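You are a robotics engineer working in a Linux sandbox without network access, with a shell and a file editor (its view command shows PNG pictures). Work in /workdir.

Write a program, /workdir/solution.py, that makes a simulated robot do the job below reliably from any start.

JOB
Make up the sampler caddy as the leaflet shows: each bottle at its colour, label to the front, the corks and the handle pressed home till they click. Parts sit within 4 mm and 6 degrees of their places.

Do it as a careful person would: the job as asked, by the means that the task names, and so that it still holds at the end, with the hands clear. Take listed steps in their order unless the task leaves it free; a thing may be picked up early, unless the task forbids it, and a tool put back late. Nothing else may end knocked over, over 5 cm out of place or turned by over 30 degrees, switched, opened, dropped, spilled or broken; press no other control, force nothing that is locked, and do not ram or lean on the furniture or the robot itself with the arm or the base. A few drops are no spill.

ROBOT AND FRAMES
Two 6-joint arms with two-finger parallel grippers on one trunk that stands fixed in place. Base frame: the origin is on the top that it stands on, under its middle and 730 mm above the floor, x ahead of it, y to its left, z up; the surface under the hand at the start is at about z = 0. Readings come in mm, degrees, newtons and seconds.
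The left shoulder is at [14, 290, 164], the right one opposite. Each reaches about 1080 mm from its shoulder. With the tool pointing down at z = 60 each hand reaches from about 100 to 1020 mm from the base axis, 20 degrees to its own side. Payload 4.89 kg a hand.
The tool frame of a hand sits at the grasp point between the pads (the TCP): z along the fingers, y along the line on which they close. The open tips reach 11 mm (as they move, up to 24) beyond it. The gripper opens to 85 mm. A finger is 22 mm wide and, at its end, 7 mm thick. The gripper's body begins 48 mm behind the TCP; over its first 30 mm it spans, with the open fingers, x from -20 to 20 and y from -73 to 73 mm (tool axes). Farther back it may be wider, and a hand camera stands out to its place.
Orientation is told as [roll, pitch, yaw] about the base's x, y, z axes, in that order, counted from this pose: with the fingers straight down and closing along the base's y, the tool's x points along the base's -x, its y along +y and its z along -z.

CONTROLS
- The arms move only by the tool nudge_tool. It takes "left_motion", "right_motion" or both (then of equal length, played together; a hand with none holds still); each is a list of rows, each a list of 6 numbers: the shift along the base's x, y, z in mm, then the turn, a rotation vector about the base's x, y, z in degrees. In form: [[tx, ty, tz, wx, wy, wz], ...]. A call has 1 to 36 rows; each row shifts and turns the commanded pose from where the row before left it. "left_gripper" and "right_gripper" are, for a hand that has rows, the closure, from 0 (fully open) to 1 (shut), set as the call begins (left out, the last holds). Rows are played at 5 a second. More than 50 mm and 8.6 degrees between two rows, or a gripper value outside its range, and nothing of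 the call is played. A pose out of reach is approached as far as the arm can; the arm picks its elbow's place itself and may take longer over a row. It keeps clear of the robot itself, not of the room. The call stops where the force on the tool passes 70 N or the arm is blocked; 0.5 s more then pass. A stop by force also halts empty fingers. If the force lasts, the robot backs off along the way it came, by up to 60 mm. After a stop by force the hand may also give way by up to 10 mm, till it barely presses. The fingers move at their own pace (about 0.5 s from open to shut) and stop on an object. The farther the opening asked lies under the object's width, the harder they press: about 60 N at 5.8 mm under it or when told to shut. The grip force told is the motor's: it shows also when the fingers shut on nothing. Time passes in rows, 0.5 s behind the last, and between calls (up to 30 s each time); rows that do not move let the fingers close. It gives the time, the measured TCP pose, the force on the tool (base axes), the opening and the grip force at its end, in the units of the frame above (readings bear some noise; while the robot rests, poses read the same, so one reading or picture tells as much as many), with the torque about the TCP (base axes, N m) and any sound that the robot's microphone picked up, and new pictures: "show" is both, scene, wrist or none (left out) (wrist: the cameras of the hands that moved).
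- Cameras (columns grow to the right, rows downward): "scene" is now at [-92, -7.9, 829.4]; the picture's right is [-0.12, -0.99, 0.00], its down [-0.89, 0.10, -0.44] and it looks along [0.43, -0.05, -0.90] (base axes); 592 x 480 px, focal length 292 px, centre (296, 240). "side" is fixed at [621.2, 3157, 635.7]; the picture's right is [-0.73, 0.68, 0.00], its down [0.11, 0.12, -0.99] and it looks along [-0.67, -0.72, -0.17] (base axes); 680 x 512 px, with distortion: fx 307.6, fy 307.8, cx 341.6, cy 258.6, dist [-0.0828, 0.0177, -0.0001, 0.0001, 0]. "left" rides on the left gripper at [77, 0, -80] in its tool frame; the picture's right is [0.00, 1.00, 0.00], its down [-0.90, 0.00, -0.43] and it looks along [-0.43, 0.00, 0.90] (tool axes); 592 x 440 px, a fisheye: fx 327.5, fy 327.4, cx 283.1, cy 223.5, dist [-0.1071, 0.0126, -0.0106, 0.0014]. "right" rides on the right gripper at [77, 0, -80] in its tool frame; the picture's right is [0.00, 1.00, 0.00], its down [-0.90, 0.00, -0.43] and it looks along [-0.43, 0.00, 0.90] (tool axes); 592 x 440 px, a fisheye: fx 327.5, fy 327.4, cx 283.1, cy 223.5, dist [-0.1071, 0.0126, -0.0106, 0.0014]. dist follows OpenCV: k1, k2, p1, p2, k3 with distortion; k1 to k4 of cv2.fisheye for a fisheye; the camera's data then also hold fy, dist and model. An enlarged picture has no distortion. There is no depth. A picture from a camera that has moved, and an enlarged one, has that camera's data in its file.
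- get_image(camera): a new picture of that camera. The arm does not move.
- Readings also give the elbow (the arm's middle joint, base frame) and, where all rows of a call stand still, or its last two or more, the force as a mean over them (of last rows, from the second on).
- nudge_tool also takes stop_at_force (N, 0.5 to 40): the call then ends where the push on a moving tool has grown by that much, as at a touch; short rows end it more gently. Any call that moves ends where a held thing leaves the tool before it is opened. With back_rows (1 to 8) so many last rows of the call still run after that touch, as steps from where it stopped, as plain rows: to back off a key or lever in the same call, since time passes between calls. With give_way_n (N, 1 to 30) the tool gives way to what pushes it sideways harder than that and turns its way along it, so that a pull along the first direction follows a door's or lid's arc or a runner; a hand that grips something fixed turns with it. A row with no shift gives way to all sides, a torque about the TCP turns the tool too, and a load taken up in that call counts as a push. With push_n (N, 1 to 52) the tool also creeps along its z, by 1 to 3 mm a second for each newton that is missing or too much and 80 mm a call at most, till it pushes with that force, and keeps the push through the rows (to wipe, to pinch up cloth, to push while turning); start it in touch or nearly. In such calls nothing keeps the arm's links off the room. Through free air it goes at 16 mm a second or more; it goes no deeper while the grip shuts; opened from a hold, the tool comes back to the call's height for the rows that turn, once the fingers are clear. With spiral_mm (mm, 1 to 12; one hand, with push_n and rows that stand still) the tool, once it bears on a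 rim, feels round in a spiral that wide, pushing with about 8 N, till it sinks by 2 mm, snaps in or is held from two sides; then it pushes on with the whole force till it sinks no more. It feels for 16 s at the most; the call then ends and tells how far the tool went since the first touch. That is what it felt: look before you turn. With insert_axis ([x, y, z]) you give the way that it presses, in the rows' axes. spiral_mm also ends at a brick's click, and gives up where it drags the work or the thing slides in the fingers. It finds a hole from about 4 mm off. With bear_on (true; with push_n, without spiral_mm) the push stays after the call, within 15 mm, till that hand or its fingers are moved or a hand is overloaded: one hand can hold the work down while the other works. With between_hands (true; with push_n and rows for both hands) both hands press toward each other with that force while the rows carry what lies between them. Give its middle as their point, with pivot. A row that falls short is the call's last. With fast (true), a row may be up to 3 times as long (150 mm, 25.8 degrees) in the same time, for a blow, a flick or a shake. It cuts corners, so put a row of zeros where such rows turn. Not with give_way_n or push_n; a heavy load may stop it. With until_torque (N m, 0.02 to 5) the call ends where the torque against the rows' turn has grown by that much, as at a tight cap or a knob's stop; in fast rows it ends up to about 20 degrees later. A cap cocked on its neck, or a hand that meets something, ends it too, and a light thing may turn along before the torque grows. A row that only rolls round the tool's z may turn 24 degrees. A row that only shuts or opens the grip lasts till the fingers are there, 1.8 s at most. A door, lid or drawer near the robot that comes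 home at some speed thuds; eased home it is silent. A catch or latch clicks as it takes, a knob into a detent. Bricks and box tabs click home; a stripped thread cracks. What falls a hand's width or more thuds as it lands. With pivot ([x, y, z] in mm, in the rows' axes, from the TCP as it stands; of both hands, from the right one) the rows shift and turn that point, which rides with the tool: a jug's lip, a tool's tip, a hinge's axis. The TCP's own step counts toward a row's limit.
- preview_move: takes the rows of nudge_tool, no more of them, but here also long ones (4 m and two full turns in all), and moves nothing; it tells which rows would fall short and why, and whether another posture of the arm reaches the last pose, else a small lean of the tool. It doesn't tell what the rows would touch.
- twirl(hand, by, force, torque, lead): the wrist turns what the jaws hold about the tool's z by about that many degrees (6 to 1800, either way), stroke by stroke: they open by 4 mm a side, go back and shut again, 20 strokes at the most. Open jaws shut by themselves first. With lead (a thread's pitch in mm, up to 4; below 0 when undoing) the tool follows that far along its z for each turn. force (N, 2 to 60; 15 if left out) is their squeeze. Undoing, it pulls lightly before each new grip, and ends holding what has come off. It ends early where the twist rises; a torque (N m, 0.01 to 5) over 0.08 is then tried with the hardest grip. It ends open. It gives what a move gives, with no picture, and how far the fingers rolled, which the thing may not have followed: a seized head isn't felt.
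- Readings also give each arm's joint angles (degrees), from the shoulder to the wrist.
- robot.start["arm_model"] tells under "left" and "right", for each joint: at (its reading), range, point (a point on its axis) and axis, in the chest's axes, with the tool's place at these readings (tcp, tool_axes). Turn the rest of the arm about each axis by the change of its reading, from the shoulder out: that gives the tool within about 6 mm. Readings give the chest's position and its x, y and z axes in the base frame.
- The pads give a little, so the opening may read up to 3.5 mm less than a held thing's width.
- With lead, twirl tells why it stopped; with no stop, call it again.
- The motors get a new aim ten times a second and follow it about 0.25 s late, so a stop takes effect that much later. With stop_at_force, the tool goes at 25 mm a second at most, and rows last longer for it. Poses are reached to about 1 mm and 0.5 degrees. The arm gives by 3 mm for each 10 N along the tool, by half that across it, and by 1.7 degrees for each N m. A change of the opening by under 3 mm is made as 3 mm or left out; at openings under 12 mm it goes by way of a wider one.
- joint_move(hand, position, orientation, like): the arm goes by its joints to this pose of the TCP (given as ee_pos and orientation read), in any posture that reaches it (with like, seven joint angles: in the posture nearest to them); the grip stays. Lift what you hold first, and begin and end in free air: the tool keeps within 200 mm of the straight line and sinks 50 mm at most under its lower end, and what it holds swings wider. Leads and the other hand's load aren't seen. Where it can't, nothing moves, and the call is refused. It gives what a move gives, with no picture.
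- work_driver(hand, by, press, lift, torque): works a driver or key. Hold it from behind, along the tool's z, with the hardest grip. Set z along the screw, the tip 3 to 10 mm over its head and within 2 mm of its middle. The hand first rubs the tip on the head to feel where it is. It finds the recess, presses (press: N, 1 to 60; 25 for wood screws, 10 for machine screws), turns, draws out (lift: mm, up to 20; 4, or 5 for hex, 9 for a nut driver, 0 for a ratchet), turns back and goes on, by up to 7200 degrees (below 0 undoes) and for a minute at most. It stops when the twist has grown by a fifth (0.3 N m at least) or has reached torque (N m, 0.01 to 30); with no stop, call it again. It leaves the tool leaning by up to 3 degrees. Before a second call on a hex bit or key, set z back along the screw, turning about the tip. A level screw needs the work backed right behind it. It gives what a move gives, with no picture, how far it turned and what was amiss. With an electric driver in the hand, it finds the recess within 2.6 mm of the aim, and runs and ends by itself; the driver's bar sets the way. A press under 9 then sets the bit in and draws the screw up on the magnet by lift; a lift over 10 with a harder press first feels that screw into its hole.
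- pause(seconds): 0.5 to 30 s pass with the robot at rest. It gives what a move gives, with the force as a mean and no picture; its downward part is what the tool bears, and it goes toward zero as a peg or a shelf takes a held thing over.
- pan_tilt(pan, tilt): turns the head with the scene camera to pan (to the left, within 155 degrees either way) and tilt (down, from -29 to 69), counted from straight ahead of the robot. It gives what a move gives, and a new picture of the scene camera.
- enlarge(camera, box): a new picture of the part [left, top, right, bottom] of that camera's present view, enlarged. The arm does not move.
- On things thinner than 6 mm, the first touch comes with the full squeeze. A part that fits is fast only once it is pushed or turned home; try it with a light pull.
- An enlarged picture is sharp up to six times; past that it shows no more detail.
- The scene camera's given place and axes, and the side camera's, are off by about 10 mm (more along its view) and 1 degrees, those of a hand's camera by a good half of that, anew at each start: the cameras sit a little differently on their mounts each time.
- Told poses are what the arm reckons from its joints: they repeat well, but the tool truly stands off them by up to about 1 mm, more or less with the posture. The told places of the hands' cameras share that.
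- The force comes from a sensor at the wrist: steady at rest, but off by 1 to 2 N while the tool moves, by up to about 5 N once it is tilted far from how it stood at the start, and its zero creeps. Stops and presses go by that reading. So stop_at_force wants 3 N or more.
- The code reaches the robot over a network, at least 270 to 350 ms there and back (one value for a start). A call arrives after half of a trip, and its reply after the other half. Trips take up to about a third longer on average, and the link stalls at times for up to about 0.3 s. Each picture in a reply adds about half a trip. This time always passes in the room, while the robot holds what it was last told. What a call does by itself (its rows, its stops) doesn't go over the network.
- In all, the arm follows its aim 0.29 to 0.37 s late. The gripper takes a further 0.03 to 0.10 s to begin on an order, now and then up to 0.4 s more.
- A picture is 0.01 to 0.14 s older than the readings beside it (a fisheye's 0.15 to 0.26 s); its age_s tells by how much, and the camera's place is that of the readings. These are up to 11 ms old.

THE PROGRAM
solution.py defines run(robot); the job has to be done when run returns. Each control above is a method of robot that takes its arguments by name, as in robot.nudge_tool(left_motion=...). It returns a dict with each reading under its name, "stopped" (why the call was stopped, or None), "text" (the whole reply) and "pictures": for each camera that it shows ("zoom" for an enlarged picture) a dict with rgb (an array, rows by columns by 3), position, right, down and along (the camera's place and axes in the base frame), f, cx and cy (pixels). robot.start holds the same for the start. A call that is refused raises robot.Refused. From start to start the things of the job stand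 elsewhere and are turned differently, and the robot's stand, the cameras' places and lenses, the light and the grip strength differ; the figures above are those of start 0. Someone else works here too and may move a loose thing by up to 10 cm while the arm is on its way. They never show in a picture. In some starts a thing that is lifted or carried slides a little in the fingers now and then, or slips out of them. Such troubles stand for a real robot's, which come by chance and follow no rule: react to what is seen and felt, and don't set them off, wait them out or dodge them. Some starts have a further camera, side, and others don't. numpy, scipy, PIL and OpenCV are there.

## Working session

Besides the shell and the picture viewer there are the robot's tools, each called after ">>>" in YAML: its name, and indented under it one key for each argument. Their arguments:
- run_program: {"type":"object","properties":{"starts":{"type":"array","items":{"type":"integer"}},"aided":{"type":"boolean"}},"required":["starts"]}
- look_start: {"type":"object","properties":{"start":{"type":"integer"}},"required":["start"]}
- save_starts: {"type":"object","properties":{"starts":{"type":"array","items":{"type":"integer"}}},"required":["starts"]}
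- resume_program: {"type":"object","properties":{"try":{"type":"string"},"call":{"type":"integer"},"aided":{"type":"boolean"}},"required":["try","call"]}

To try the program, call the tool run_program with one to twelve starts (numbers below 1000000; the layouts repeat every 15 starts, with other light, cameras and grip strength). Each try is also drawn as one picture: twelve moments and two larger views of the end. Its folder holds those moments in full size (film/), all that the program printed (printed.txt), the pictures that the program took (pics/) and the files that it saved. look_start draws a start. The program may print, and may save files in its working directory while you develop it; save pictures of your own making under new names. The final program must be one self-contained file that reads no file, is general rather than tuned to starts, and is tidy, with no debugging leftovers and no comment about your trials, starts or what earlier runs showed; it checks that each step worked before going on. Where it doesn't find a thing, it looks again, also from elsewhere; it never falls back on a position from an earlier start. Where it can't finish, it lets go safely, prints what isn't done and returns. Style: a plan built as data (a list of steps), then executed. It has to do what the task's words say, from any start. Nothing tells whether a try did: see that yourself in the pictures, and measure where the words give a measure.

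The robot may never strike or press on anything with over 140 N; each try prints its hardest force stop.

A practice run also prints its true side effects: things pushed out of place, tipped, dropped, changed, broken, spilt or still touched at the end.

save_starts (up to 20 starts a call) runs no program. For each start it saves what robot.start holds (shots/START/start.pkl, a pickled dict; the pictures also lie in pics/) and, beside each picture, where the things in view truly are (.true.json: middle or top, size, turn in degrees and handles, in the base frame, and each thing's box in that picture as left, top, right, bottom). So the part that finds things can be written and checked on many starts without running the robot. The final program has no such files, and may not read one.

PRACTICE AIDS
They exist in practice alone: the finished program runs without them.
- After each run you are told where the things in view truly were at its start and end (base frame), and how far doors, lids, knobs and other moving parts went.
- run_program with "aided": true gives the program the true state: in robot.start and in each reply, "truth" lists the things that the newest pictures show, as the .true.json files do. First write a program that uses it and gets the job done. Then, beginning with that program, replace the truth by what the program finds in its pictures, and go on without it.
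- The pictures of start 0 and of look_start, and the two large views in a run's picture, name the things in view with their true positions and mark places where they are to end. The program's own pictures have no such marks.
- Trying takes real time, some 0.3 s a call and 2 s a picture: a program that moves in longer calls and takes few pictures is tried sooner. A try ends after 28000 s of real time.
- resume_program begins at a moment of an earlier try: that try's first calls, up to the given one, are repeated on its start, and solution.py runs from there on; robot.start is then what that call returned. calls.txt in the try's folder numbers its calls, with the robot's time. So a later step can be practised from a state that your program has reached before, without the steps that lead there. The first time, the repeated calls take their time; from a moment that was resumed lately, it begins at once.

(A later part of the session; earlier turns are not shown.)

```bash
cd /workdir && cat src/55_scene.py
```

```text
# ---------------------------------------------------------------- what is where

TABLE, RACK_LENGTH = ((0, -560), (620, 560)), 230.0
SURVEY = [  # the camera's aim on the table, its distance, the tool's yaw and pitch
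    ((270, 130), 440, 0, 30), ((280, 290), 420, 55, -3), ((280, 290), 400, 130, -3), ((330, -60), 440, -20, 10),
    ((320, -270), 400, -90, 0), ((320, -330), 380, -30, 0), ((320, -330), 380, -130, 0)]
CALIBRATION = [(-130, 230, (0, 10, 20)), (-45, 310, (25, 15, 35)), (40, 220, (-10, 5, 20)), (125, 250, (15, 0, 30))]
PRINTED, SURE, SEEN, UNSURE = 0.2, 0.68, 0.55, 0.5


def camera_at(target, distance, yaw, pitch):
    """The tool pose at which the camera looks at target from that distance."""
    axes = pointing_down(yaw, pitch)
    return frame(target - axes @ (CAMERA[:3, 3] + distance * CAMERA[:3, 2]), axes)


class Scene:
    """Finds the parts with the hands' cameras and keeps track of them. One hand works at a time."""

    def __init__(self, robot):
        self.robot, self.hands, self.hand = robot, [Hand(robot, "left"), Hand(robot, "right")], None
        self.parts, self.caddy, self.bottle_for = [], None, {}
        self.overview, self.surveys, self.bare, self.refuted = [], 0, [], []

    def known(self):
        return [part for part in self.parts if not (part.missing or part.seat is not None and self.caddy.missing)]

    def use(self, hand):
        """Take the other hand out of this one's way."""
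        if self.hand is not hand:
            other = self.hands[hand is self.hands[0]]
            other.travel_to_any([other.stowed, other.ready][other.load is not None:])
            self.hand = hand

    def free_opening(self):
        return FULL_OPENING if self.hand.load is None else None

    def survey(self):
        """Whole pictures of the table, from other sides each time."""
        self.use(self.hands[0])
        views, swing = [], (0, 25, -25)[self.surveys % 3]
        self.surveys += 1
        for spot, distance, yaw, pitch in SURVEY:
            poses = [camera_at(np.r_[spot, 0], distance, yaw + change, pitch) for change in (swing, 0, -swing - 15)]
            poses = [shifted(pose, (0, 0, max(0, self.hand.safe_height(pose) - pose[2, 3]))) for pose in poses]
            with contextlib.suppress(Fault):
                self.hand.travel_to_any([pose for pose in poses if self.hand.strain(pose) < 5], self.free_opening())
                views.append(self.hand.look())
        if not views:
            raise Fault("the table cannot be looked at")
        return views

    def look_from_best(self, middle, distance, worth, points=None):
        """A picture of a spot from the reachable tool pose that is worth most."""
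        self.use(self.hands[0])
        hand, options = self.hand, []
        for extra, yaw, pitch in itertools.product((0, 70, 140), AROUND, (-20, -5, 10, 25, 40)):
            pose = camera_at(middle, distance + extra, yaw, pitch)
            if pose[2, 3] >= hand.safe_height(pose) and hand.strain(pose) < 8:
                way = np.abs(hand.posture(pose) - hand.posture(hand.pose)) @ (6, 1, 1, 2, 2, 2) / 1000
                options.append((hand.strain(pose) + way - worth(pose), pose))
        hand.travel_to_any([pose for _, pose in sorted(options, key=lambda pair: pair[0])[:30]], self.free_opening())
        return hand.look(points, 20)

    def look_round(self, middle, distance, points, count=3):
        """Pictures of a spot, from well apart."""
        views = []

        def worth(pose):
            ray = (pose @ CAMERA)[:3, 3] - middle
            novelty = min([40] + [angle_between(ray, view.camera()[:3, 3] - middle) for view in views])
            return novelty / 5 - abs(angle_between(ray, EZ) - 22) / 12 - np.linalg.norm(ray) / 150

        for _ in range(count):
            with contextlib.suppress(Fault):
                views.append(self.look_from_best(middle, distance, worth, points))
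        if len(views) < 2:
            raise Fault("there is no way to look from two sides")
        return views

    def doubts(self, part):
        return sum(name == part.name and np.linalg.norm(at - part.middle()) < 10 for name, at in self.refuted)

    def likeliest(self, found, count):
        """Of (merit, part) pairs, the best parts that stand in the place neither of a known one nor of each other."""
        chosen, discount = [], 0.7 if count > 1 else 1
        for merit, part in sorted(found, key=lambda pair: -pair[0] * discount ** self.doubts(pair[1])):
            twins = [other for other in self.known() + chosen if other.kind is part.kind and other.hand is None]
            gaps = [np.linalg.norm(part.middle() - twin.middle()) - (27 if part.sunk else 15) for twin in twins]
            if merit > 0.03 and min(gaps, default=1) > 0 and len(chosen) < count:
                print('   spot', part.name, '%.3f' % merit, part.middle(), part.pose[2, 2:], note_error(part))  # dev
                chosen.append(part)
        return chosen

    def spot(self, top, name, count):
        """The parts of this name that a top view suggests, standing as they were laid out; the likeliest first."""
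        found, known, tolerance = [], self.known(), 1 if self.hand.calibrated else 3.5
        for score, pose in top.candidates(name, 4 * max(count, KIT[name][1]) + 4):
            part = Part(name, pose)
            spin = 160 / np.abs(part.shape.points - part.kind.middle).max()
            search(top.views, part, [3, 3, 0, 0, 0, spin], known, 1.0)
            refine(top.views, [part], [(part, part.pose, [2, 2, 0.3, 0.05, 0.05, spin])], known, (1.2, 0.7))
            found.append((score * borne_out(top.views, part, known, tolerance), part))
        found.sort(key=lambda pair: -pair[0])
        strays = [np.linalg.norm(part.middle() - found[0][1].middle()) > RACK_LENGTH for _, part in found]
        return self.likeliest([(merit * 0.6 ** stray, part) for (merit, part), stray in zip(found, strays)], count)

    def hunt(self, views, name, bounds, parts, count):
        """The likeliest among these parts and others of the name that lie anyhow within the bounds."""
        hunt, spin = Hunt(views, name), 120 / KIT[name][0].lever
        if name != "caddy":
            parts = parts + [Part(name, pose) for pose in hunt.candidates(*bounds, 8 * count)]
        for part in parts:
            refine(views, [part], [(part, part.levelled(), [2] * 3 + [spin] * 3)], self.known(), (2, 1.2, 0.7, 0.4))
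            part.rest(part.pose)
        scores = hunt.scores(np.array([part.pose[:3, :3] for part in parts]).reshape(-1, 3, 3),
                             np.array([part.middle() for part in parts]).reshape(-1, 3))
        merits = [score * borne_out(views, part, self.known()) for score, part in zip(scores, parts)]
        return self.likeliest(zip(merits, parts), count)

    def suspects(self, name, near):
        """What may be the part, round where it was and then all over the table."""
        for local in (True, False)[near is None:]:
            views = self.look_round(np.r_[near, 20], 350, None, 5) if local else self.survey()
            bounds = (near - 210, near + 210) if local else TABLE
            standing = self.spot(TopView(views, *bounds), name, 3)
            yield from standing[:1]
            yield from self.hunt(views, name, bounds, standing[1:], 3)

    def inspect(self, suspect):
        """Measure a suspect's whole pose from close by. Gives how sure a find it is, and the part."""
        views, at = self.look_round(suspect.middle(), 230, suspect.points()), suspect.middle()
        search(views, suspect, [4, 4, 4, 1, 1, 4], self.known())
        part, = self.hunt(views, suspect.name, (at[:2] - 12, at[:2] + 12), [suspect], 1) or [suspect]
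        freedom = [(view.slack, np.eye(4), [0.7, 0.7, 0.3, 0.03, 0.03, 0.03]) for view in views]
        freedom += [(part, part.levelled(), [1, 1, 0.5] + [60 / part.kind.lever] * 3)]
        refine(views, [part], freedom, self.known())
        judge = borne_out if part.kind is BOTTLE else weakest_side  # a bottle's clear neck may hardly show
        quality = judge(views, part, self.known()) * 0.9 ** self.doubts(part)
        note_fit('inspect', views[-1], part, quality, self)  # dev
        if quality < SURE:
            self.refuted.append((part.name, at))
        return quality, part

    def seek(self, name, near):
        """Find a part, at best for sure."""
        finds = [(UNSURE, None)]
        for suspect in self.suspects(name, near):
            with contextlib.suppress(Fault):
                finds.append(self.inspect(suspect))
            if finds[-1][0] >= SURE:
                break
        part = max(finds, key=lambda find: find[0])[1]
        if part is None:
            raise Fault(f"the {name} cannot be found")
        return part

    def fetch(self, name):
        """A loose part of this name, its place known."""
        loose = [part for part in self.parts if part.name == name and part.seat is None]
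        missing = [part for part in loose if part.missing]
        if loose and not missing:
            return loose[0]
        found = self.seek(name, missing[0].middle()[:2] if missing else None)
        self.parts = [found] + [part for part in self.parts if part not in missing[:1]]
        self.mind_shoulders()
        return found

    def lose(self, part, why):
        part.missing = True
        raise Fault(f"the {part.name} {why}")

    def find_front(self, part):
        """Turn a part's pose so that its printed side is in front. Gives a close picture of that side."""
        def odds(side):
            detail, view = max(((print_detail(view, part, side, self.known()), view) for view in self.overview),
                               key=lambda pair: pair[0])
            faces_robot = (part.pose @ upright(0, 0, 0, side))[0, 1]
            return print_contrast(view, part, side) if detail > 0.2 else PRINTED * (0.7 + 0.3 * faces_robot)

        def worth(pose):
            return 30 * min(print_detail(Sight(self.hand, pose, self.hand.lens), part, side, self.known()), 0.45)

        print('   odds', part.name, np.array([odds(side) for side in part.kind.sides]))  # dev
        for side in sorted(part.kind.sides, key=odds, reverse=True):
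            view = self.look_from_best(part.middle(), 240, worth, part.points())
            if not self.fit_resting(view, part, 5, 0.5):
                self.lose(part, "is not where it was")
            print('   side', side, '%.2f %.2f' % (print_detail(view, part, side, self.known()), print_contrast(view, part, side)))  # dev
            if print_detail(view, part, side, self.known()) > 0.3 and print_contrast(view, part, side) > PRINTED:
                part.pose, part.blank = part.pose @ upright(0, 0, 0, side), False
                note_fit('front', view, part, 0, self)  # dev
                return view
        self.lose(part, "shows no print")

    def calibrate(self, hand):
        """Measure how the camera sits on the hand, from pictures of the caddy at several turns of the wrist."""
        self.use(hand)
        caddy, views = self.caddy, []
        middle = apply(caddy.pose, (0, 0, 60))
        azimuth, before = hand.posture(camera_at(middle, 250, 0, 0))[0], caddy.pose
        for spin, distance, pitches in CALIBRATION:
            poses = [camera_at(middle, distance + more, azimuth + spin, pitch) for more in (0, 60) for pitch in pitches]
            poses = [pose for pose in poses if pose[2, 3] > hand.safe_height(pose) - 25]
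            with contextlib.suppress(Fault):
                hand.travel_to_any(sorted(poses, key=lambda pose: round(min(hand.strain(pose), 99))), FULL_OPENING)
                views.append(hand.look(caddy.points(), 25))
        caddy.pose = on_table(caddy.pose)
        for view in views:
            align(view, caddy, self.known())
        freedom = [(caddy, caddy.pose, [8, 8, 0.2, 0.05, 0.05, 3]), (hand.mount, np.eye(4), [5, 5, 5, 0.6, 0.6, 0.6])]
        freedom += [(view.slack, np.eye(4), [0.3, 0.3, 0.3, 0.05, 0.05, 0.05]) for view in views]
        refine(views, [caddy], freedom, self.known(), (1.5, 1.5, 1, 0.5, 0.3, 0.2))
        print('mount', untwist(hand.mount.pose), np.array([support([v], caddy, self.known(), (0, 1)) for v in views]))  # dev
        if len(views) < 3 or min(support([view], caddy, self.known(), (0, 1)) for view in views) < SEEN:
            hand.mount.pose, caddy.pose = np.eye(4), before
            hand.handicap *= 3
            self.lose(caddy, "does not look the same from all sides")
        hand.calibrated, hand.white = True, white_of(views)
        self.overview += views
        self.follow_caddy()

    def find_caddy(self):
        self.parts, self.overview = [], self.survey()
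        self.parts = self.spot(TopView(self.overview, *TABLE), "caddy", 1)
        if not self.parts:
            raise Fault("the caddy cannot be found")
        self.caddy = self.parts[0]
        self.calibrate(self.hand)

    def read_colours(self):
        """Find the caddy's front, and match the bottles to the fields of its strip in the order of their hues."""
        self.regain_caddy()
        hues = [hue(shade) for shade in chroma(print_colours(self.find_front(self.caddy), self.caddy, 0))]
        bottles = sorted((name for name in KIT if KIT[name][0] is BOTTLE), key=lambda name: hue(KIT[name][3]))
        self.bottle_for = {CELLS[k]: name for k, name in zip(np.argsort(hues), bottles)}
        print('   hues', np.array(hues), self.bottle_for)  # dev

    def take_stock(self):
        top = TopView([view for view in self.overview if view.lens.fisheye is not None], *TABLE)
        self.bare = top.bare_spots()
        for name, (kind, count, *_) in KIT.items():
            if kind is not CADDY:
                self.parts += self.spot(top, name, count)
        places = np.array([part.pose[:2, 3] for part in self.parts])
        across = np.linalg.svd(places - places.mean(0))[2][1]
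        for hand in self.hands:
            hand.room = upright(*places.mean(0), 0, wrap(heading(across), 180))
        self.mind_shoulders()
        print('   room', self.hand.room[:2, 3], heading(self.hand.room[:, 0]), self.hands[0].swing_limit)  # dev

    def mind_shoulders(self):
        for hand in self.hands:
            hand.keep_clear_of(np.vstack([part.points() for part in self.parts]))

    def regain_caddy(self):
        """If the caddy has gone missing, find it again, with all that is in it."""
        caddy, before, hand = self.caddy, self.caddy.pose, self.hand
        for suspect in self.suspects("caddy", caddy.middle()[:2]) if caddy.missing else ():
            caddy.pose = on_table(suspect.pose) @ upright(0, 0, 0, 180 * (suspect.pose[:3, 0] @ before[:3, 0] < 0))
            caddy.missing = False
            self.follow_caddy()
            with contextlib.suppress(Fault):
                self.find_front(caddy)
                break
            caddy.pose, caddy.missing = before, True
        if caddy.missing:
            raise Fault("the caddy cannot be found")
        self.follow_caddy()
        self.use(hand)

    def follow_caddy(self):
        for part in self.parts:
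            if part.seat is not None:
                part.pose = self.caddy.pose @ part.seat

    def best_fit(self, view, part, poses, sigma, axes, spreads=(0.8, 0.4, 0.25)):
        """Leave a part at that one of these poses which the picture bears out best; the first has a head start."""
        fits = []
        for pose in poses:
            part.pose = pose
            refine([view], [part], [(part, pose, sigma)], self.known(), spreads)
            fits.append((support([view], part, self.known(), axes), part.pose))
        quality, part.pose = fits[int(np.argmax([fit[0] + 0.1 * (k == 0) for k, fit in enumerate(fits)]))]
        if len(poses) > 2: print('     fits', ' '.join('%02d' % (100 * f[0]) for f in fits))  # dev
        return quality

    def fit_resting(self, view, part, reach, needed):
        """Correct a resting part's place by up to reach. False if the picture does not show it there."""
        before, spin = part.pose, 0 if part.kind is CORK and part.stands() else reach * 0.6
        search([view], part, [reach, reach, 0, 0, 0, spin], self.known())
        freedom = [(part, part.pose, [3, 3, 0.1, 0.03, 0.03, 0.01 + spin]),
                   (view.slack, np.eye(4), [0.05, 0.05, 0.4, 0.02, 0.02, 0.02])]
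        refine([view], [part], freedom, self.known())
        quality = support([view], part, self.known(), () if part.sunk else (0, 1), 0.8)
        note_fit('rest', view, part, quality, self, before)  # dev
        if quality < needed:
            part.pose = before
        return quality >= needed

    def track_caddy(self, view, reach, axes=(0, 1)):
        """Keep to the caddy's pose unless the picture shows that it has moved. False if it is not seen nearby."""
        caddy, before = self.caddy, self.caddy.pose
        search([view], caddy, [reach, reach, 0, 0, 0, reach * 0.6], self.known())
        self.best_fit(view, caddy, [before, caddy.pose], [0.6, 0.6, 0.1, 0.03, 0.03, 0.4], (0, 1), (1.2, 0.6, 0.3, 0.2))
        self.follow_caddy()
        yokes = [part for part in self.parts if part.kind is YOKE and part.seat is not None]
        quality = max([support([view], caddy, self.known(), axes, 0.8)]
                      + [support([view], yoke, self.known(), axes, 1.5) for yoke in yokes])
        note_fit('track', view, caddy, quality, self, before)  # dev
        if quality < SEEN:
            caddy.pose = before
            self.follow_caddy()
        return quality >= SEEN

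    def fit_held(self, view, part, knocked=False):
        """Keep to the pose that a part was taken in, unless the picture shows that it has slid or turned."""
        before, hand = part.pose, part.hand
        sigma = [0.35, 0.5, 0.35, 0.7, 0.3, 1]
        if part.kind is BOTTLE and part.stands() and not part.blank:
            part.hold(hand, part.pose @ upright(0, 0, 0, bottle_spin(view, part)))
        if part.kind is HANDLE:
            legs = [apply(part.world(), [(x, -22, PIN), (x, 22, PIN)]) for x in (-PIN_X, PIN_X)]
            close = hand.look(max(legs, key=lambda leg: leg[0] @ hand.pose[:3, 0]), 10)
            rolls = [before @ part.pivot @ twist([0, 0, 0, roll, 0, 0]) @ inverse(part.pivot)
                     for roll in sorted(range(-12, 13), key=abs)]
            self.best_fit(close, part, rolls, [0.35, 0.5, 0.35, 0.5, 0.3, 0.5], (3,))
            note_fit('roll', close, part, 0, self, before)  # dev
            sigma[3] = 0.3
        rises = 1.5 * (round(part.slid() / 1.5) - np.arange(18))
        slides = [shifted(part.pose, rise * view.tool[2, :3]) for rise in sorted(rises, key=abs)]
        quality = self.best_fit(view, part, slides, sigma, (0, 2, 4))
        part.hold(hand, part.pose)
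        if knocked or quality < 0.45:
            poses = [part.pose]
            for start in (before, part.pose):
                part.pose = start
                search([view], part, [5, 0.6, 5, 1, 12, 2], self.known())
                refine([view], [part], [(part, part.pose, [2, 0.4, 2, 0.5, 2, 1])], self.known())
                poses.append(part.pose)
            quality = self.best_fit(view, part, poses, sigma, (0, 2, 4))
            part.hold(hand, part.pose)
        note_fit('held', view, part, quality, self, before)  # dev
```

```bash
cd /workdir && cat src/60_job.py
```

```text
# ---------------------------------------------------------------- the job

CORK_SEAT, HANDLE_SEAT = FLOOR + BOTTLE_HEIGHT - STEM + 1.5, POST + YOKE_THICK - PIN + 1
PLAN = [
    ("find_caddy",), ("take_stock",), ("read_colours",),
    *[("fit", "divider", x, FLOOR) for x in (-PITCH, 0, PITCH)],
    *[("fit", "bottle", x, FLOOR) for x in CELLS],
    ("fit", "yoke", 0, POST),
    *[(action, "cork", x, CORK_SEAT) for x in CELLS for action in ("fit", "press")],
    ("fit", "handle", 0, HANDLE_SEAT), ("press", "handle", 0, HANDLE_SEAT),
]
TRIES, DETOURS, HOPELESS, TOUCHING = 15, (14, 24, 34), 45, 10


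def cheapest_first(options):
    return sorted(options, key=lambda option: option[0])


def backed_off(pose, distance):
    return shifted(pose, -distance * pose[:3, 2])


def awkwardness(tool):
    """A cost for a tool that leans far, or whose fingers do not close level."""
    if tool[2, 2] > -0.4 or abs(tool[2, 1]) > 0.6:
        return np.inf
    return 10 * max(0, 0.75 + tool[2, 2]) + (tool[2, 1] / 0.25) ** 2


def resemblance(tool, failed):
    """A cost for a grip that closes along the same line as one that has failed, more if it leans alike too."""
    distance, angle = apart(tool, failed)
    return (distance < 45 and abs(tool[:3, 1] @ failed[:3, 1]) > 0.93) * (3 + 3 * (angle < 25))


def standing_grips(kind):
    width, tips, yaws = kind.grip
    for yaw, pitch in itertools.product(yaws, (0, 15, 25, 35, 50, -15)):
        axes, lean = pointing_down(yaw, pitch), np.sin(np.radians(pitch))
        end = turn(EZ, yaw) @ (-9 * lean, 0, tips + 11 * abs(lean))
        cost = (pitch / 22) ** 2 + (pitch < 0) * 0.5 + (pitch > 35) * 6 + (kind is BOTTLE) * ((yaw - 90) / 25) ** 2
        yield cost, frame(end - fingertip(width) * axes[:, 2], axes), width


def fallen_grips(kind):
    for (closing, width, point, beyond), angle, sign in itertools.product(kind.pinches, range(5, 360, 10), (1, -1)):
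        along = turn(closing, angle) @ (EX if closing[2] else EZ)
        axes = np.column_stack([np.cross(sign * closing, along), sign * closing, along])
        yield 0, frame(point + (beyond - fingertip(width)) * along, axes), width


def grips(part):
    """The ways to take a part as it rests: (cost, the tool's pose in the part's frame, the width between the pads)."""
    floor = part.ground()
    for cost, grip, width in (standing_grips if part.stands() else fallen_grips)(part.kind):
        tool = part.pose @ grip
        if awkwardness(tool) < np.inf:
            tips = apply(tool, lattice((-11, 11), (-width / 2 - 14, width / 2 + 14), (fingertip(width),)))
            raised = shifted(tool, (0, 0, max(0, floor - tips[:, 2].min())))
            yield cost + awkwardness(tool), inverse(part.pose) @ raised, width


def open_width(part, width):
    return width + (24 if part.stands() else 14)


def sits(part, bottom):
    """Whether a held part that has come to bear is down in its seat, whether or not it has slid in the fingers."""
    foot, as_taken = part.world()[2, 3], part.world()[2, 3] + part.slid()
    return as_taken > bottom - 3 and (foot < bottom + 3 or as_taken < WALL - 10)


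class Job(Scene):
    """The steps of the plan. Each checks its own result and raises Fault if it has to be tried again."""

    def __init__(self, robot):
        super().__init__(robot)
        self.failed_grips, self.used_spots, self.setbacks = [], [], (Fault, robot.Refused, ValueError, cv2.error)

    def points_beside(self, part):
        return np.vstack([other.points() for other in self.parts if other is not part])

    def clash(self, hand, tool, opening, part):
        """A cost for the hand, its load or the wrist coming too near to the table or to other parts."""
        shape = gripper_shape(opening)
        shape.solid((20, -28, -115), (102, 28, -60))
        shape.solid((-45, -45, -180), (45, 45, -110))
        shape.solid((-65, -65, -310), (65, 65, -180))
        points, wrist = self.points_beside(part), hand.wrist_points(tool)
        gap = min(shape.distance(apply(inverse(tool), points)).min(), apply(tool, HAND_CORNERS[4:])[:, 2].min() - BOARD,
                  min(np.linalg.norm(points - wrist[:, None], axis=2).min(), wrist[0, 2] - BOARD) - WRIST_RADIUS)
        if part.hand:
            gap = min(gap, part.shape.distance(apply(inverse(tool @ part.pose), points)).min())
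        return max(0, 7 - gap) ** 2 / 3 + TOUCHING * (gap <= 0)

    def resting_places(self, part, stances):
        """Poses in which a part could be left on the bare table in one of these stances."""
        if part.kind is HANDLE and stances[0][2, 2] == 1:
            return [part.home] if part.home[2, 2] > 0.9 else []
        stances = [shifted(stance, apply(stance, part.kind.middle) * (-1, -1, 0)) for stance in stances]
        others, bases = self.points_beside(part)[:, :2], np.array([hand.base[:2] for hand in self.hands])
        room = 40 + np.abs(apply(stances[0], part.shape.points)[:, :2]).max()
        spots = [spot for spot in self.bare if 95 < spot[0] < 400 and np.linalg.norm(bases - spot, axis=1).min() > 240
                 and np.linalg.norm(others - spot, axis=1).min() > room]
        spots.sort(key=lambda spot: np.linalg.norm(spot - (240, 80))
                   + sum(max(0, 120 - 2 * np.linalg.norm(spot - used)) for used in self.used_spots))
        return [upright(*spot, 0, yaw) @ stance for spot in spots[:12:3] for yaw in AROUND for stance in stances]

    def detours(self, part):
        """Sets of places where a part could be left for a new grip, each set with a cost; standing is best."""
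        sets = [[np.eye(4)], *(() if part.stands() else part.kind.halfway)]
        return [(cost, self.resting_places(part, stances)) for cost, stances in zip(DETOURS, sets)]

    def ways_to(self, goals, hand, part, grip, width):
        """The goals that the hand can bring a part to with this grip, each with a cost."""
        for goal in goals:
            end = goal @ grip
            cost = awkwardness(end) + (part.kind is CORK) * (end[:3, 1] @ self.caddy.pose[:3, 0]) ** 2
            if cost < HOPELESS:
                cost += hand.strain(end) + hand.strain(shifted(end, (0, 0, 50)))
            if cost < HOPELESS:
                cost += self.clash(hand, end, width + 10, part)
            if cost < HOPELESS:
                yield cost, goal

    def options(self, part, goals, surcharge):
        """The ways to take a part to one of the goals: (cost, hand, grip, width, goal)."""
        goals = [goal @ flip for goal in goals for flip in part.kind.flips]
        for hand, (cost, grip, width) in itertools.product(self.hands, list(grips(part))):
            tool = part.pose @ grip
            spin = hand.posture(tool)[5]
            cost += hand.handicap + hand.strain(tool) + hand.strain(backed_off(tool, 55))
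            cost += sum(resemblance(tool, failed) for failed in self.failed_grips)
            if cost < HOPELESS:
                way_in = [shifted(backed_off(tool, 55), 35 * EZ), backed_off(tool, 55), tool]
                cost += max(self.clash(hand, pose, open_width(part, width), part) for pose in way_in)
            if cost < 2 * HOPELESS:
                cost += surcharge + abs(hand.posture(hand.pose)[5] - spin) / 600
                ways = [(cost + extra + abs(hand.posture(goal @ grip)[5] - spin) / 400, hand, grip, width, goal)
                        for extra, goal in self.ways_to(goals, hand, part, grip, width)]
                yield from cheapest_first(ways)[:2]

    def ranked(self, part, seats):
        """Easy ways straight to a seat; then the hard ones, among those that lead to a place for a new grip."""
        tiers, waiting = [(0, seats)] + self.detours(part), []
        for (surcharge, goals), limit in zip(tiers, [cost for cost, _ in tiers[1:]] + [np.inf]):
            waiting, hands = cheapest_first([*waiting, *self.options(part, goals, surcharge)]), []
            while waiting and waiting[0][0] <= limit:
                option = waiting.pop(0)
                hands.append(option[1])
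                if hands.count(option[1]) <= 20:
                    yield option

    def choose(self, part, seats):
        """The hand, grip, width and goal that suit the arm best, and that the robot says it can reach."""
        def reached():
            there = hand.route(hand.aim, backed_off(tool, 55))[::3] + [tool] * 2
            return hand.reaches(there + hand.route(tool, goal @ grip, apply(inverse(grip), part.shape.points)))

        for cost, hand, grip, width, goal in self.ranked(part, seats):
            self.use(hand)
            tool = part.pose @ grip
            if reached() or hand.get_ready() and reached():
                print('choose', part.name, round(cost, 2), hand.name, width, 'lean %.0f %.0f' % (angle_between(tool[:3, 2], -EZ), angle_between((goal @ grip)[:3, 2], -EZ)), goal[:3, 3])  # dev
                return hand, grip, width, goal
        self.refuted.append((part.name, part.middle()))
        self.lose(part, "is out of reach")

    def draw_out(self, part):
        """If the held part would catch on another on its way up, draw it aside first."""
        def way_out(shift):
            steps = [20 * EZ, shift / 2 + 20 * EZ] + [shift + height * EZ for height in range(20, 140, 12)]
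            return [shifted(hand.aim, step) for step in steps]

        def catching(way):
            return max(self.clash(hand, pose, part.width, part) for pose in way[1:]) + apart(way[0], way[2])[0] / 25

        hand = part.hand
        if catching(way_out(0 * EX)) > TOUCHING:
            shifts = [0 * EX] + [turn(EZ, yaw) @ EX * distance for distance in (25, 50, 75) for yaw in AROUND]
            ways = sorted(map(way_out, shifts), key=catching)
            way = next(filter(hand.reaches, ways), ways[0])
            print('  DRAW OUT', row(way[0], way[2])[:2], catching(way))  # dev
            hand.creep([(pose, 4) for pose in way[:4]], 6)

    def give_up_grip(self, part, why):
        self.hand.move(backed_off(self.hand.aim, 40))
        self.lose(part, why)

    def pick(self, part, seats):
        """Take a part, if it can be done so that it goes straight to one of the seats. Gives the goal chosen."""
        hand, grip, width, goal = self.choose(part, seats)
        if not hand.calibrated:
            self.calibrate(hand)
        self.failed_grips.append(part.pose @ grip)
        if not hand.approach(backed_off(part.pose @ grip, 55), open_width(part, width)):
            self.give_up_grip(part, "has something in the way")
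        reach, needed = (6, 0.65) if part.stands() else (3, 0.45)
        if not self.fit_resting(hand.look(part.points(), 20), part, reach, needed):
            self.lose(part, "is not where it was")
        tool = part.pose @ grip
        if not hand.creep([(backed_off(tool, 10), 5), (tool, 5 if part.stands() else 2), (tool, 5)], 6):
            if apart(hand.pose, tool)[0] > (2 if part.stands() else 4):
                self.give_up_grip(part, "has something in the way")
            hand.rise(1)
        hand.fingers(0)
        if not -2.5 < hand.opening - width < max(2.5, 0.12 * width):
            self.refuted.append((part.name, part.middle()))
            hand.fingers(open_width(part, width))
            self.give_up_grip(part, "was missed by the fingers")
        self.failed_grips.pop()
        error = untwist(inverse(hand.pose) @ tool)
        print('  grasp error', error, hand.opening, hand.reply[hand.name + '_grip_force'], hand.force)  # dev
        error[[1, 3] if part.kind is BOTTLE and part.stands() else [1, 3, 5]] = 0
        flip = max(part.kind.flips, key=lambda flip: (goal @ flip)[2, 2])
        part.home, part.width = part.pose @ flip, width
        part.hold(hand, twist(error) @ inverse(grip) @ flip)
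        part.taken = part.pose
        hand.heard.clear()
        self.draw_out(part)
        return goal @ flip

    def check_hold(self, part):
        hand = part.hand
        if hand.opening < part.width - 3:
            hand.fingers(0)
            if hand.opening < 2:
                part.leave(part.world())
                self.lose(part, "has slipped out")
            part.width = hand.opening
            raise Fault(f"the {part.name} has turned in the fingers")

    def release(self, part, pose):
        hand = part.hand
        hand.fingers(part.width + 10)
        part.leave(pose)
        hand.move(backed_off(hand.aim, 45), 20)

    def set_down(self, part):
        """Leave the held part on the table, to be looked at and taken afresh."""
        hand, grip = part.hand, inverse(part.pose)
        ways = [(surcharge + cost, goal) for surcharge, goals in self.detours(part)
                for cost, goal in cheapest_first(self.ways_to(goals, hand, part, grip, part.width))[:20]]
        goals = (goal for _, goal in cheapest_first(ways) if hand.reaches(hand.route(hand.aim, goal @ grip)))
        goal = next(goals, part.home)
        print('  set down', part.name, goal[:3, 3], np.array([w[0] for w in ways[:3]]))  # dev
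        if hand.approach(shifted(goal @ grip, (0, 0, 35)), lift=25):
            self.check_hold(part)
            self.fit_held(hand.look(part.points(), 20), part, True)
            if goal is part.home or self.clash(hand, goal @ inverse(part.pose), part.width, part) < HOPELESS:
                stages = [(25, 4), (6, 4), (-8 - part.slid(), 1.5)]
                hand.creep([(shifted(goal, (0, 0, height)) @ inverse(part.pose), step) for height, step in stages], 4)
        self.check_hold(part)
        print('  down at', row(goal, part.world()), hand.force)  # dev
        self.used_spots.append(goal[:2, 3])
        if "blocked" in (hand.reply["stopped"] or "") or part.world()[2, 3] > goal[2, 3] + 20:
            raise Fault(f"something is in the way where the {part.name} was to be set down")
        self.release(part, part.world())
        part.missing = True

    def carrying(self, part, seat, height):
        """The tool pose that holds the part over its seat with its foot at this height."""
        goal = self.caddy.pose @ seat
        return shifted(goal, (0, 0, height - goal[2, 3])) @ inverse(part.pose)

    def bring(self, part, seat, lift, knocked):
        """Carry the part over the caddy, to where the camera sees both, and check on both."""
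        hand = part.hand

        def worth(tool):
            seen = Sight(hand, tool, hand.lens).visible(self.caddy, self.known())[1]
            return min(seen.sum(), 170) - 0.3 * apart(tool, above)[0] - 20 * hand.strain(tool)

        for _ in range(3):
            above = self.carrying(part, seat, hand.clearance)
            offsets = lattice((0, -40, 40), (0, -55, 55), (0,)) @ turn(EZ, heading(above[:3, 0])).T
            poses = [shifted(above, offset) for offset in offsets]
            hand.travel_to_any(sorted(poses, key=worth, reverse=True), lift=lift)
            self.check_hold(part)
            view, lift = hand.look(np.vstack([self.caddy.points(), part.points()]), 15), 0
            self.fit_held(view, part, knocked)
            if self.track_caddy(view, 8):
                return
            self.caddy.missing = True
            self.regain_caddy()
        raise Fault("the caddy cannot be made out")

    def insert(self, part, seat, attempt):
        """Lower the held part into its seat. True if it comes to bear there and nowhere higher."""
        hand, kind, bottom = part.hand, part.kind, seat[2, 3]
        clear_of_post = shifted(seat, seat[:3, 3] * (-0.035 * (kind is BOTTLE), 0, 0))
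        arrived = hand.approach(self.carrying(part, clear_of_post, kind.entry + 14))
        self.check_hold(part)
        cell = apply(self.caddy.pose @ upright(seat[0, 3], 0, 40), lattice((-45, 45), (-30, 30), (0,)))
        view = hand.look(np.vstack([part.points(), cell]), 15)
        self.fit_held(view, part)
        if not arrived or kind in (DIVIDER, BOTTLE) and not self.track_caddy(view, 2, ()):
            return False
        hand.settle(self.carrying(part, seat, kind.entry + 5))
        heights = [(kind.entry - 6, 1.5), (min(kind.entry - 7, bottom + 5), 5), (bottom - 4 - part.slid(), 1.5)]
        hand.creep([(self.carrying(part, seat, height), step) for height, step in heights], 4.5)
        print('  depth %.1f' % (part.world()[2, 3] - bottom), hand.force)  # dev
        self.check_hold(part)
        if not sits(part, bottom):
            self.fit_held(hand.look(np.vstack([part.points(), cell]), 15), part)
        rim = POST - 1.5 if kind is HANDLE and attempt < 3 else kind.entry + 1.5
        if not sits(part, bottom) and bottom < part.world()[2, 3] < rim:
            hand.push(8, 4, spiral_mm=4.5 if attempt == 2 and kind is not HANDLE else 2.5)
            print('  SPIRAL %.1f' % (part.world()[2, 3] - bottom), hand.force)  # dev
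            if bottom + 3 < part.world()[2, 3] < kind.entry - 8:
                hand.creep([(shifted(hand.aim, (0, 0, bottom - 4 - part.world()[2, 3] - part.slid())), 2)], 4.5)
                print('  depth after %.1f' % (part.world()[2, 3] - bottom), hand.force)  # dev
        self.check_hold(part)
        return sits(part, bottom)

    def put(self, part, seat):
        """Seat the held part, let go, and look whether it has stayed."""
        hand, entry = part.hand, part.kind.entry
        for attempt in range(5 if part.kind is HANDLE else 3):
            self.bring(part, seat, max(5, entry + 8 - part.world()[2, 3]) if attempt else 25, attempt > 0)
            if self.insert(part, seat, attempt):
                break
        else:
            hand.rise(entry + 8 - part.world()[2, 3])
            raise Fault(f"the {part.name} does not go in")
        self.release(part, self.caddy.pose @ seat)
        part.seat, part.clicked = seat, hand.heard_click()
        view = hand.look(self.caddy.points(), 15)
        self.caddy.missing = not self.track_caddy(view, 3)
        print('  tint %.2f' % tint_shown(view, part, self.known()))  # dev
        if tint_shown(view, part, self.known()) < 0.12:
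            part.seat = None
            self.lose(part, "is not seen in its seat")

    def nearest_seat(self, pose, part, slot):
        seats = [slot @ upright(0, 0, 0, spin) for spin in part.kind.symmetry]
        return min(seats, key=lambda seat: apart(pose, self.caddy.pose @ seat)[1])

    def fit(self, name, x, z):
        """Put a part into its slot in the caddy, unless it has dropped right into it."""
        def off_seat(pose):
            return apart(pose, self.caddy.pose @ self.nearest_seat(pose, part, slot))

        name, slot = self.bottle_for[x] if name == "bottle" else name, upright(x, 0, z)
        self.regain_caddy()
        part = self.fetch(name)
        if part.blank and part.stands():
            self.find_front(part)
        if np.less(off_seat(part.pose), (3, 16 if part.kind is CORK else 5)).all():
            part.seat = self.nearest_seat(part.pose, part, slot)
        else:
            seats = [self.caddy.pose @ slot @ upright(0, 0, 0, spin) for spin in part.kind.symmetry if not part.blank]
            goal = self.pick(part, seats)
            if off_seat(goal)[0] > 20:
                raise Fault(f"the {name} has to be set down and taken afresh")
            self.put(part, self.nearest_seat(goal, part, slot))
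        self.mind_shoulders()
        for hand in self.hands:
            hand.clearance = max(hand.clearance, z + part.kind.height + 15)

    def press(self, name, x, z):
        """Push a seated part home with the shut fingers, harder each time, till it clicks."""
        part = next(part for part in self.parts if part.seat is not None and np.allclose(part.seat[:3, 3], (x, 0, z)))
        if part.clicked:
            return
        self.regain_caddy()
        hand, top = self.hand, apply(part.pose, (0, 0, part.kind.height + fingertip(0)))
        yaws = heading(-hand.pose[:3, 0]) + np.array([0, 90, -90, 180])
        hand.travel_to_any([frame(top + 14 * EZ, pointing_down(yaw)) for yaw in yaws], 0)
        tool = frame(top, hand.aim[:3, :3])
        hand.heard.clear()
        touched = not hand.creep([(shifted(tool, (0, 0, 5)), 4), (shifted(tool, (0, 0, -6)), 2)], 4)
        print('  touch %.1f' % (hand.pose[2, 3] - top[2]), hand.heard)  # dev
        for force in (22, 38, 52, 52):
            if touched and not hand.heard_click():
                hand.push(force, 4)
                print('  push', force, '%.1f' % (hand.pose[2, 3] - top[2]), hand.heard)  # dev
        hand.move(shifted(tool, (0, 0, 20)), 10)
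        part.clicked = hand.heard_click()
        if not part.clicked:
            self.caddy.missing = True
            raise Fault(f"the {name} did not click")

    def empty_hand(self):
        part = self.hand and self.hand.load
        if part:
            self.hand.fingers(0)
            with contextlib.suppress(Fault):
                self.check_hold(part)
            if not part.missing:
                self.set_down(part)

    def perform(self, step):
        for _ in range(TRIES):
            try:
                self.empty_hand()
                getattr(self, step[0])(*step[1:])
                return True
            except self.setbacks as fault:
                print(f"{describe(step)}: {fault}")
        return False

    def withdraw(self):
        """Let go of what is still held, as low as it gets, and take the hands away."""
        for hand in self.hands:
            with contextlib.suppress(*self.setbacks):
                if hand.load:
                    self.use(hand)
                    self.empty_hand()
            with contextlib.suppress(*self.setbacks):
                if hand.load:
                    hand.creep([(shifted(hand.aim, (0, 0, -hand.load.points()[:, 2].min() - 8)), 4)], 4)
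                    self.release(hand.load, hand.load.world())
                if hand is self.hand:
                    hand.get_ready()


def describe(step):
    return step[0].replace("_", " ") + (f" the {step[1]} at {step[2]:.0f} mm" if step[1:] else "")


def run(robot):
    job = Job(robot)
    done = len(list(itertools.takewhile(job.perform, PLAN)))
    job.withdraw()
    print("Not done: " + "; ".join(map(describe, PLAN[done:])) if PLAN[done:] else "The caddy is made up.")
```

```bash
cd /workdir && cat g2.py && time python3 g2.py 2>&1 | tail -40
```

```text
# offline: plan the picks for all layouts with the new strain
from dev import *
import json, builtins
NAMES = {'sampler caddy': 'caddy', 'caddy divider': 'divider', 'neck yoke': 'yoke', 'wood topped cork': 'cork', 'caddy handle': 'handle',
         'lemon sampler bottle': 'lemon bottle', 'melon sampler bottle': 'melon bottle', 'pistachio sampler bottle': 'pistachio bottle', 'aniseed sampler bottle': 'aniseed bottle'}
def job_of(s):
    class R: start=pickle.load(open(f'shots/{s}/start.pkl','rb')); Refused=KeyError
    j=Job(R)
    for f in glob.glob(f'shots/{s}/**/*.true.json',recursive=True):
        d=json.load(open(f)); d=d['things'] if isinstance(d,dict) else d
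        for t in d:
            if t['name'] in NAMES:
                n=NAMES[t['name']]; k=KIT[n][0]; p=upright(t['centre'][0],t['centre'][1],k.laid_out,t['yaw'])
                if not any(q.name==n and np.linalg.norm(q.pose[:3,3]-p[:3,3])<20 for q in j.parts): j.parts.append(Part(n,p))
    if len(j.parts)<12: return None
    j.caddy=[p for p in j.parts if p.name=='caddy'][0]
    places = np.array([part.pose[:2, 3] for part in j.parts]); across = np.linalg.svd(places - places.mean(0))[2][1]
    for h in j.hands: h.room = upright(*places.mean(0), 0, wrap(heading(across), 180)); h.reaches=lambda p:True
    j.use=lambda h:setattr(j,'hand',h); j.hand=j.hands[0]; j.mind_shoulders(); return j
if __name__=='__main__':
  for s in range(15):
    j=job_of(s)
    if j is None: continue
    out=[]; P=builtins.print; builtins.print=lambda *a:out.append('%s %.1f%s'%(a[1][:3],a[2],'R'*(a[3]=='right')))
    lim=j.hands[0].swing_limit
    B=dict(zip(CELLS,['lemon bottle','melon bottle','pistachio bottle','aniseed bottle']))
    for st in PLAN:
        if st[0]!='fit': continue
        n=B[st[2]] if st[1]=='bottle' else st[1]; c=[p for p in j.parts if p.name==n and p.seat is None]
        if not c: continue
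        part=c[0]; slot=upright(st[2],0,st[3])
        try:
            _,_,_,goal=j.choose(part,[j.caddy.pose@slot@upright(0,0,0,sp) for sp in part.kind.symmetry]); part.pose=goal; part.seat=slot; j.mind_shoulders()
        except Fault: out.append(n+' FAIL')
    builtins.print=P; print(s,len(j.parts),j.hand.room[:2,3].round(),'%.0f lim %.0f'%(heading(j.hand.room[:,0]),lim),' '.join(out))
0 14 [301. -40.] -0 lim 90 div 0.3 div 0.1 div 0.7 lem 3.5 mel 0.6 pis 0.2 ani 3.5 yok 0.1 cor 0.1 cor 0.6 cor 0.1 cor 0.5 han 1.1
1 14 [318.  54.] 5 lim 90 div 0.4 div 0.2 div 0.4 lem 3.6 mel 0.9 pis 0.3 ani 4.2 yok 0.1 cor 0.5 cor 1.3 cor 0.2 cor 0.9 han 0.1
2 14 [310. -19.] -4 lim 90 div 0.4 div 0.2 div 0.5 lem 4.3 mel 1.4 pis 3.5 ani 4.3 yok 0.2 cor 0.1 cor 0.7 cor 0.2 cor 0.6 han 0.8
3 14 [284.  12.] 15 lim 47 div 0.4 div 0.2 div 0.5 lem 3.4 mel 1.7 pis 0.1 ani 4.2 yok 0.1 cor 0.6 cor 2.6 cor 0.1 cor 1.4 han 0.1
4 14 [315.  41.] -3 lim 90 div 0.5 div 0.3 div 0.5 lem 3.4 mel 0.3 pis 0.1 ani 3.5 yok 0.2 cor 0.6 cor 0.8 cor 0.2 cor 0.6 han 0.2
5 14 [310.  59.] -9 lim 90 div 0.5 div 0.2 div 0.5 lem 3.6 mel 0.5 pis 0.3 ani 3.7 yok 0.2 cor 0.5 cor 0.5 cor 0.3 cor 0.5 han 0.2
6 14 [204. -21.] 17 lim 9 div 0.3 div 0.1 div 0.4 lem 4.1 mel 7.7R pis 0.5 ani 6.0 yok 0.1 cor 0.5 cor 2.7 cor 0.0 cor 1.0 han 0.1
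7 14 [243.   1.] 3 lim 90 div 0.6 div 0.3 div 0.5 lem 5.1 mel 1.4 pis 0.4 ani 4.5 yok 0.2 cor 0.7 cor 2.5 cor 0.2 cor 1.5 han 0.3
8 14 [215. -26.] 14 lim 13 div 0.4 div 0.2 div 0.5 lem 3.6 mel 2.9 pis 0.4 ani 6.4 yok 0.2 cor 0.5 cor 2.7 cor 0.0 cor 1.2 han 0.2
9 14 [283.  22.] 13 lim 49 div 0.5 div 0.3 div 0.5 lem 3.6 mel 1.8 pis 0.3 ani 4.3 yok 0.2 cor 0.6 cor 2.8 cor 0.1 cor 1.5 han 0.2
10 14 [318. -15.] 7 lim 90 div 0.5 div 0.3 div 1.1 lem 3.5 mel 0.5 pis 0.2 ani 3.6 yok 0.3 cor 0.3 cor 1.1 cor 0.1 cor 0.7 han 0.9
11 14 [298.  66.] 8 lim 90 div 0.4 div 0.2 div 0.4 lem 4.2 mel 1.1 pis 0.5 ani 4.2 yok 0.1 cor 0.6 cor 2.2 cor 0.4 cor 1.4 han 0.1
12 14 [292.  92.] 11 lim 73 div 0.5 div 0.3 div 0.5 lem 3.8 mel 1.7 pis 0.8 ani 4.5 yok 0.2 cor 1.4 cor 2.8 cor 0.6 cor 2.3 han 0.2
13 14 [302.  87.] 10 lim 90 div 0.5 div 0.3 div 0.6 lem 3.5 mel 1.1 pis 0.4 ani 4.2 yok 0.3 cor 1.2 cor 2.8 cor 0.6 cor 1.9 han 0.3
14 14 [288.   6.] -1 lim 90 div 0.5 div 0.3 div 0.6 lem 3.5 mel 0.5 pis 0.1 ani 3.8 yok 0.3 cor 0.6 cor 1.4 cor 0.1 cor 0.8 han 0.3
real	2m14.805s
user	2m14.661s
sys	0m0.121s
```

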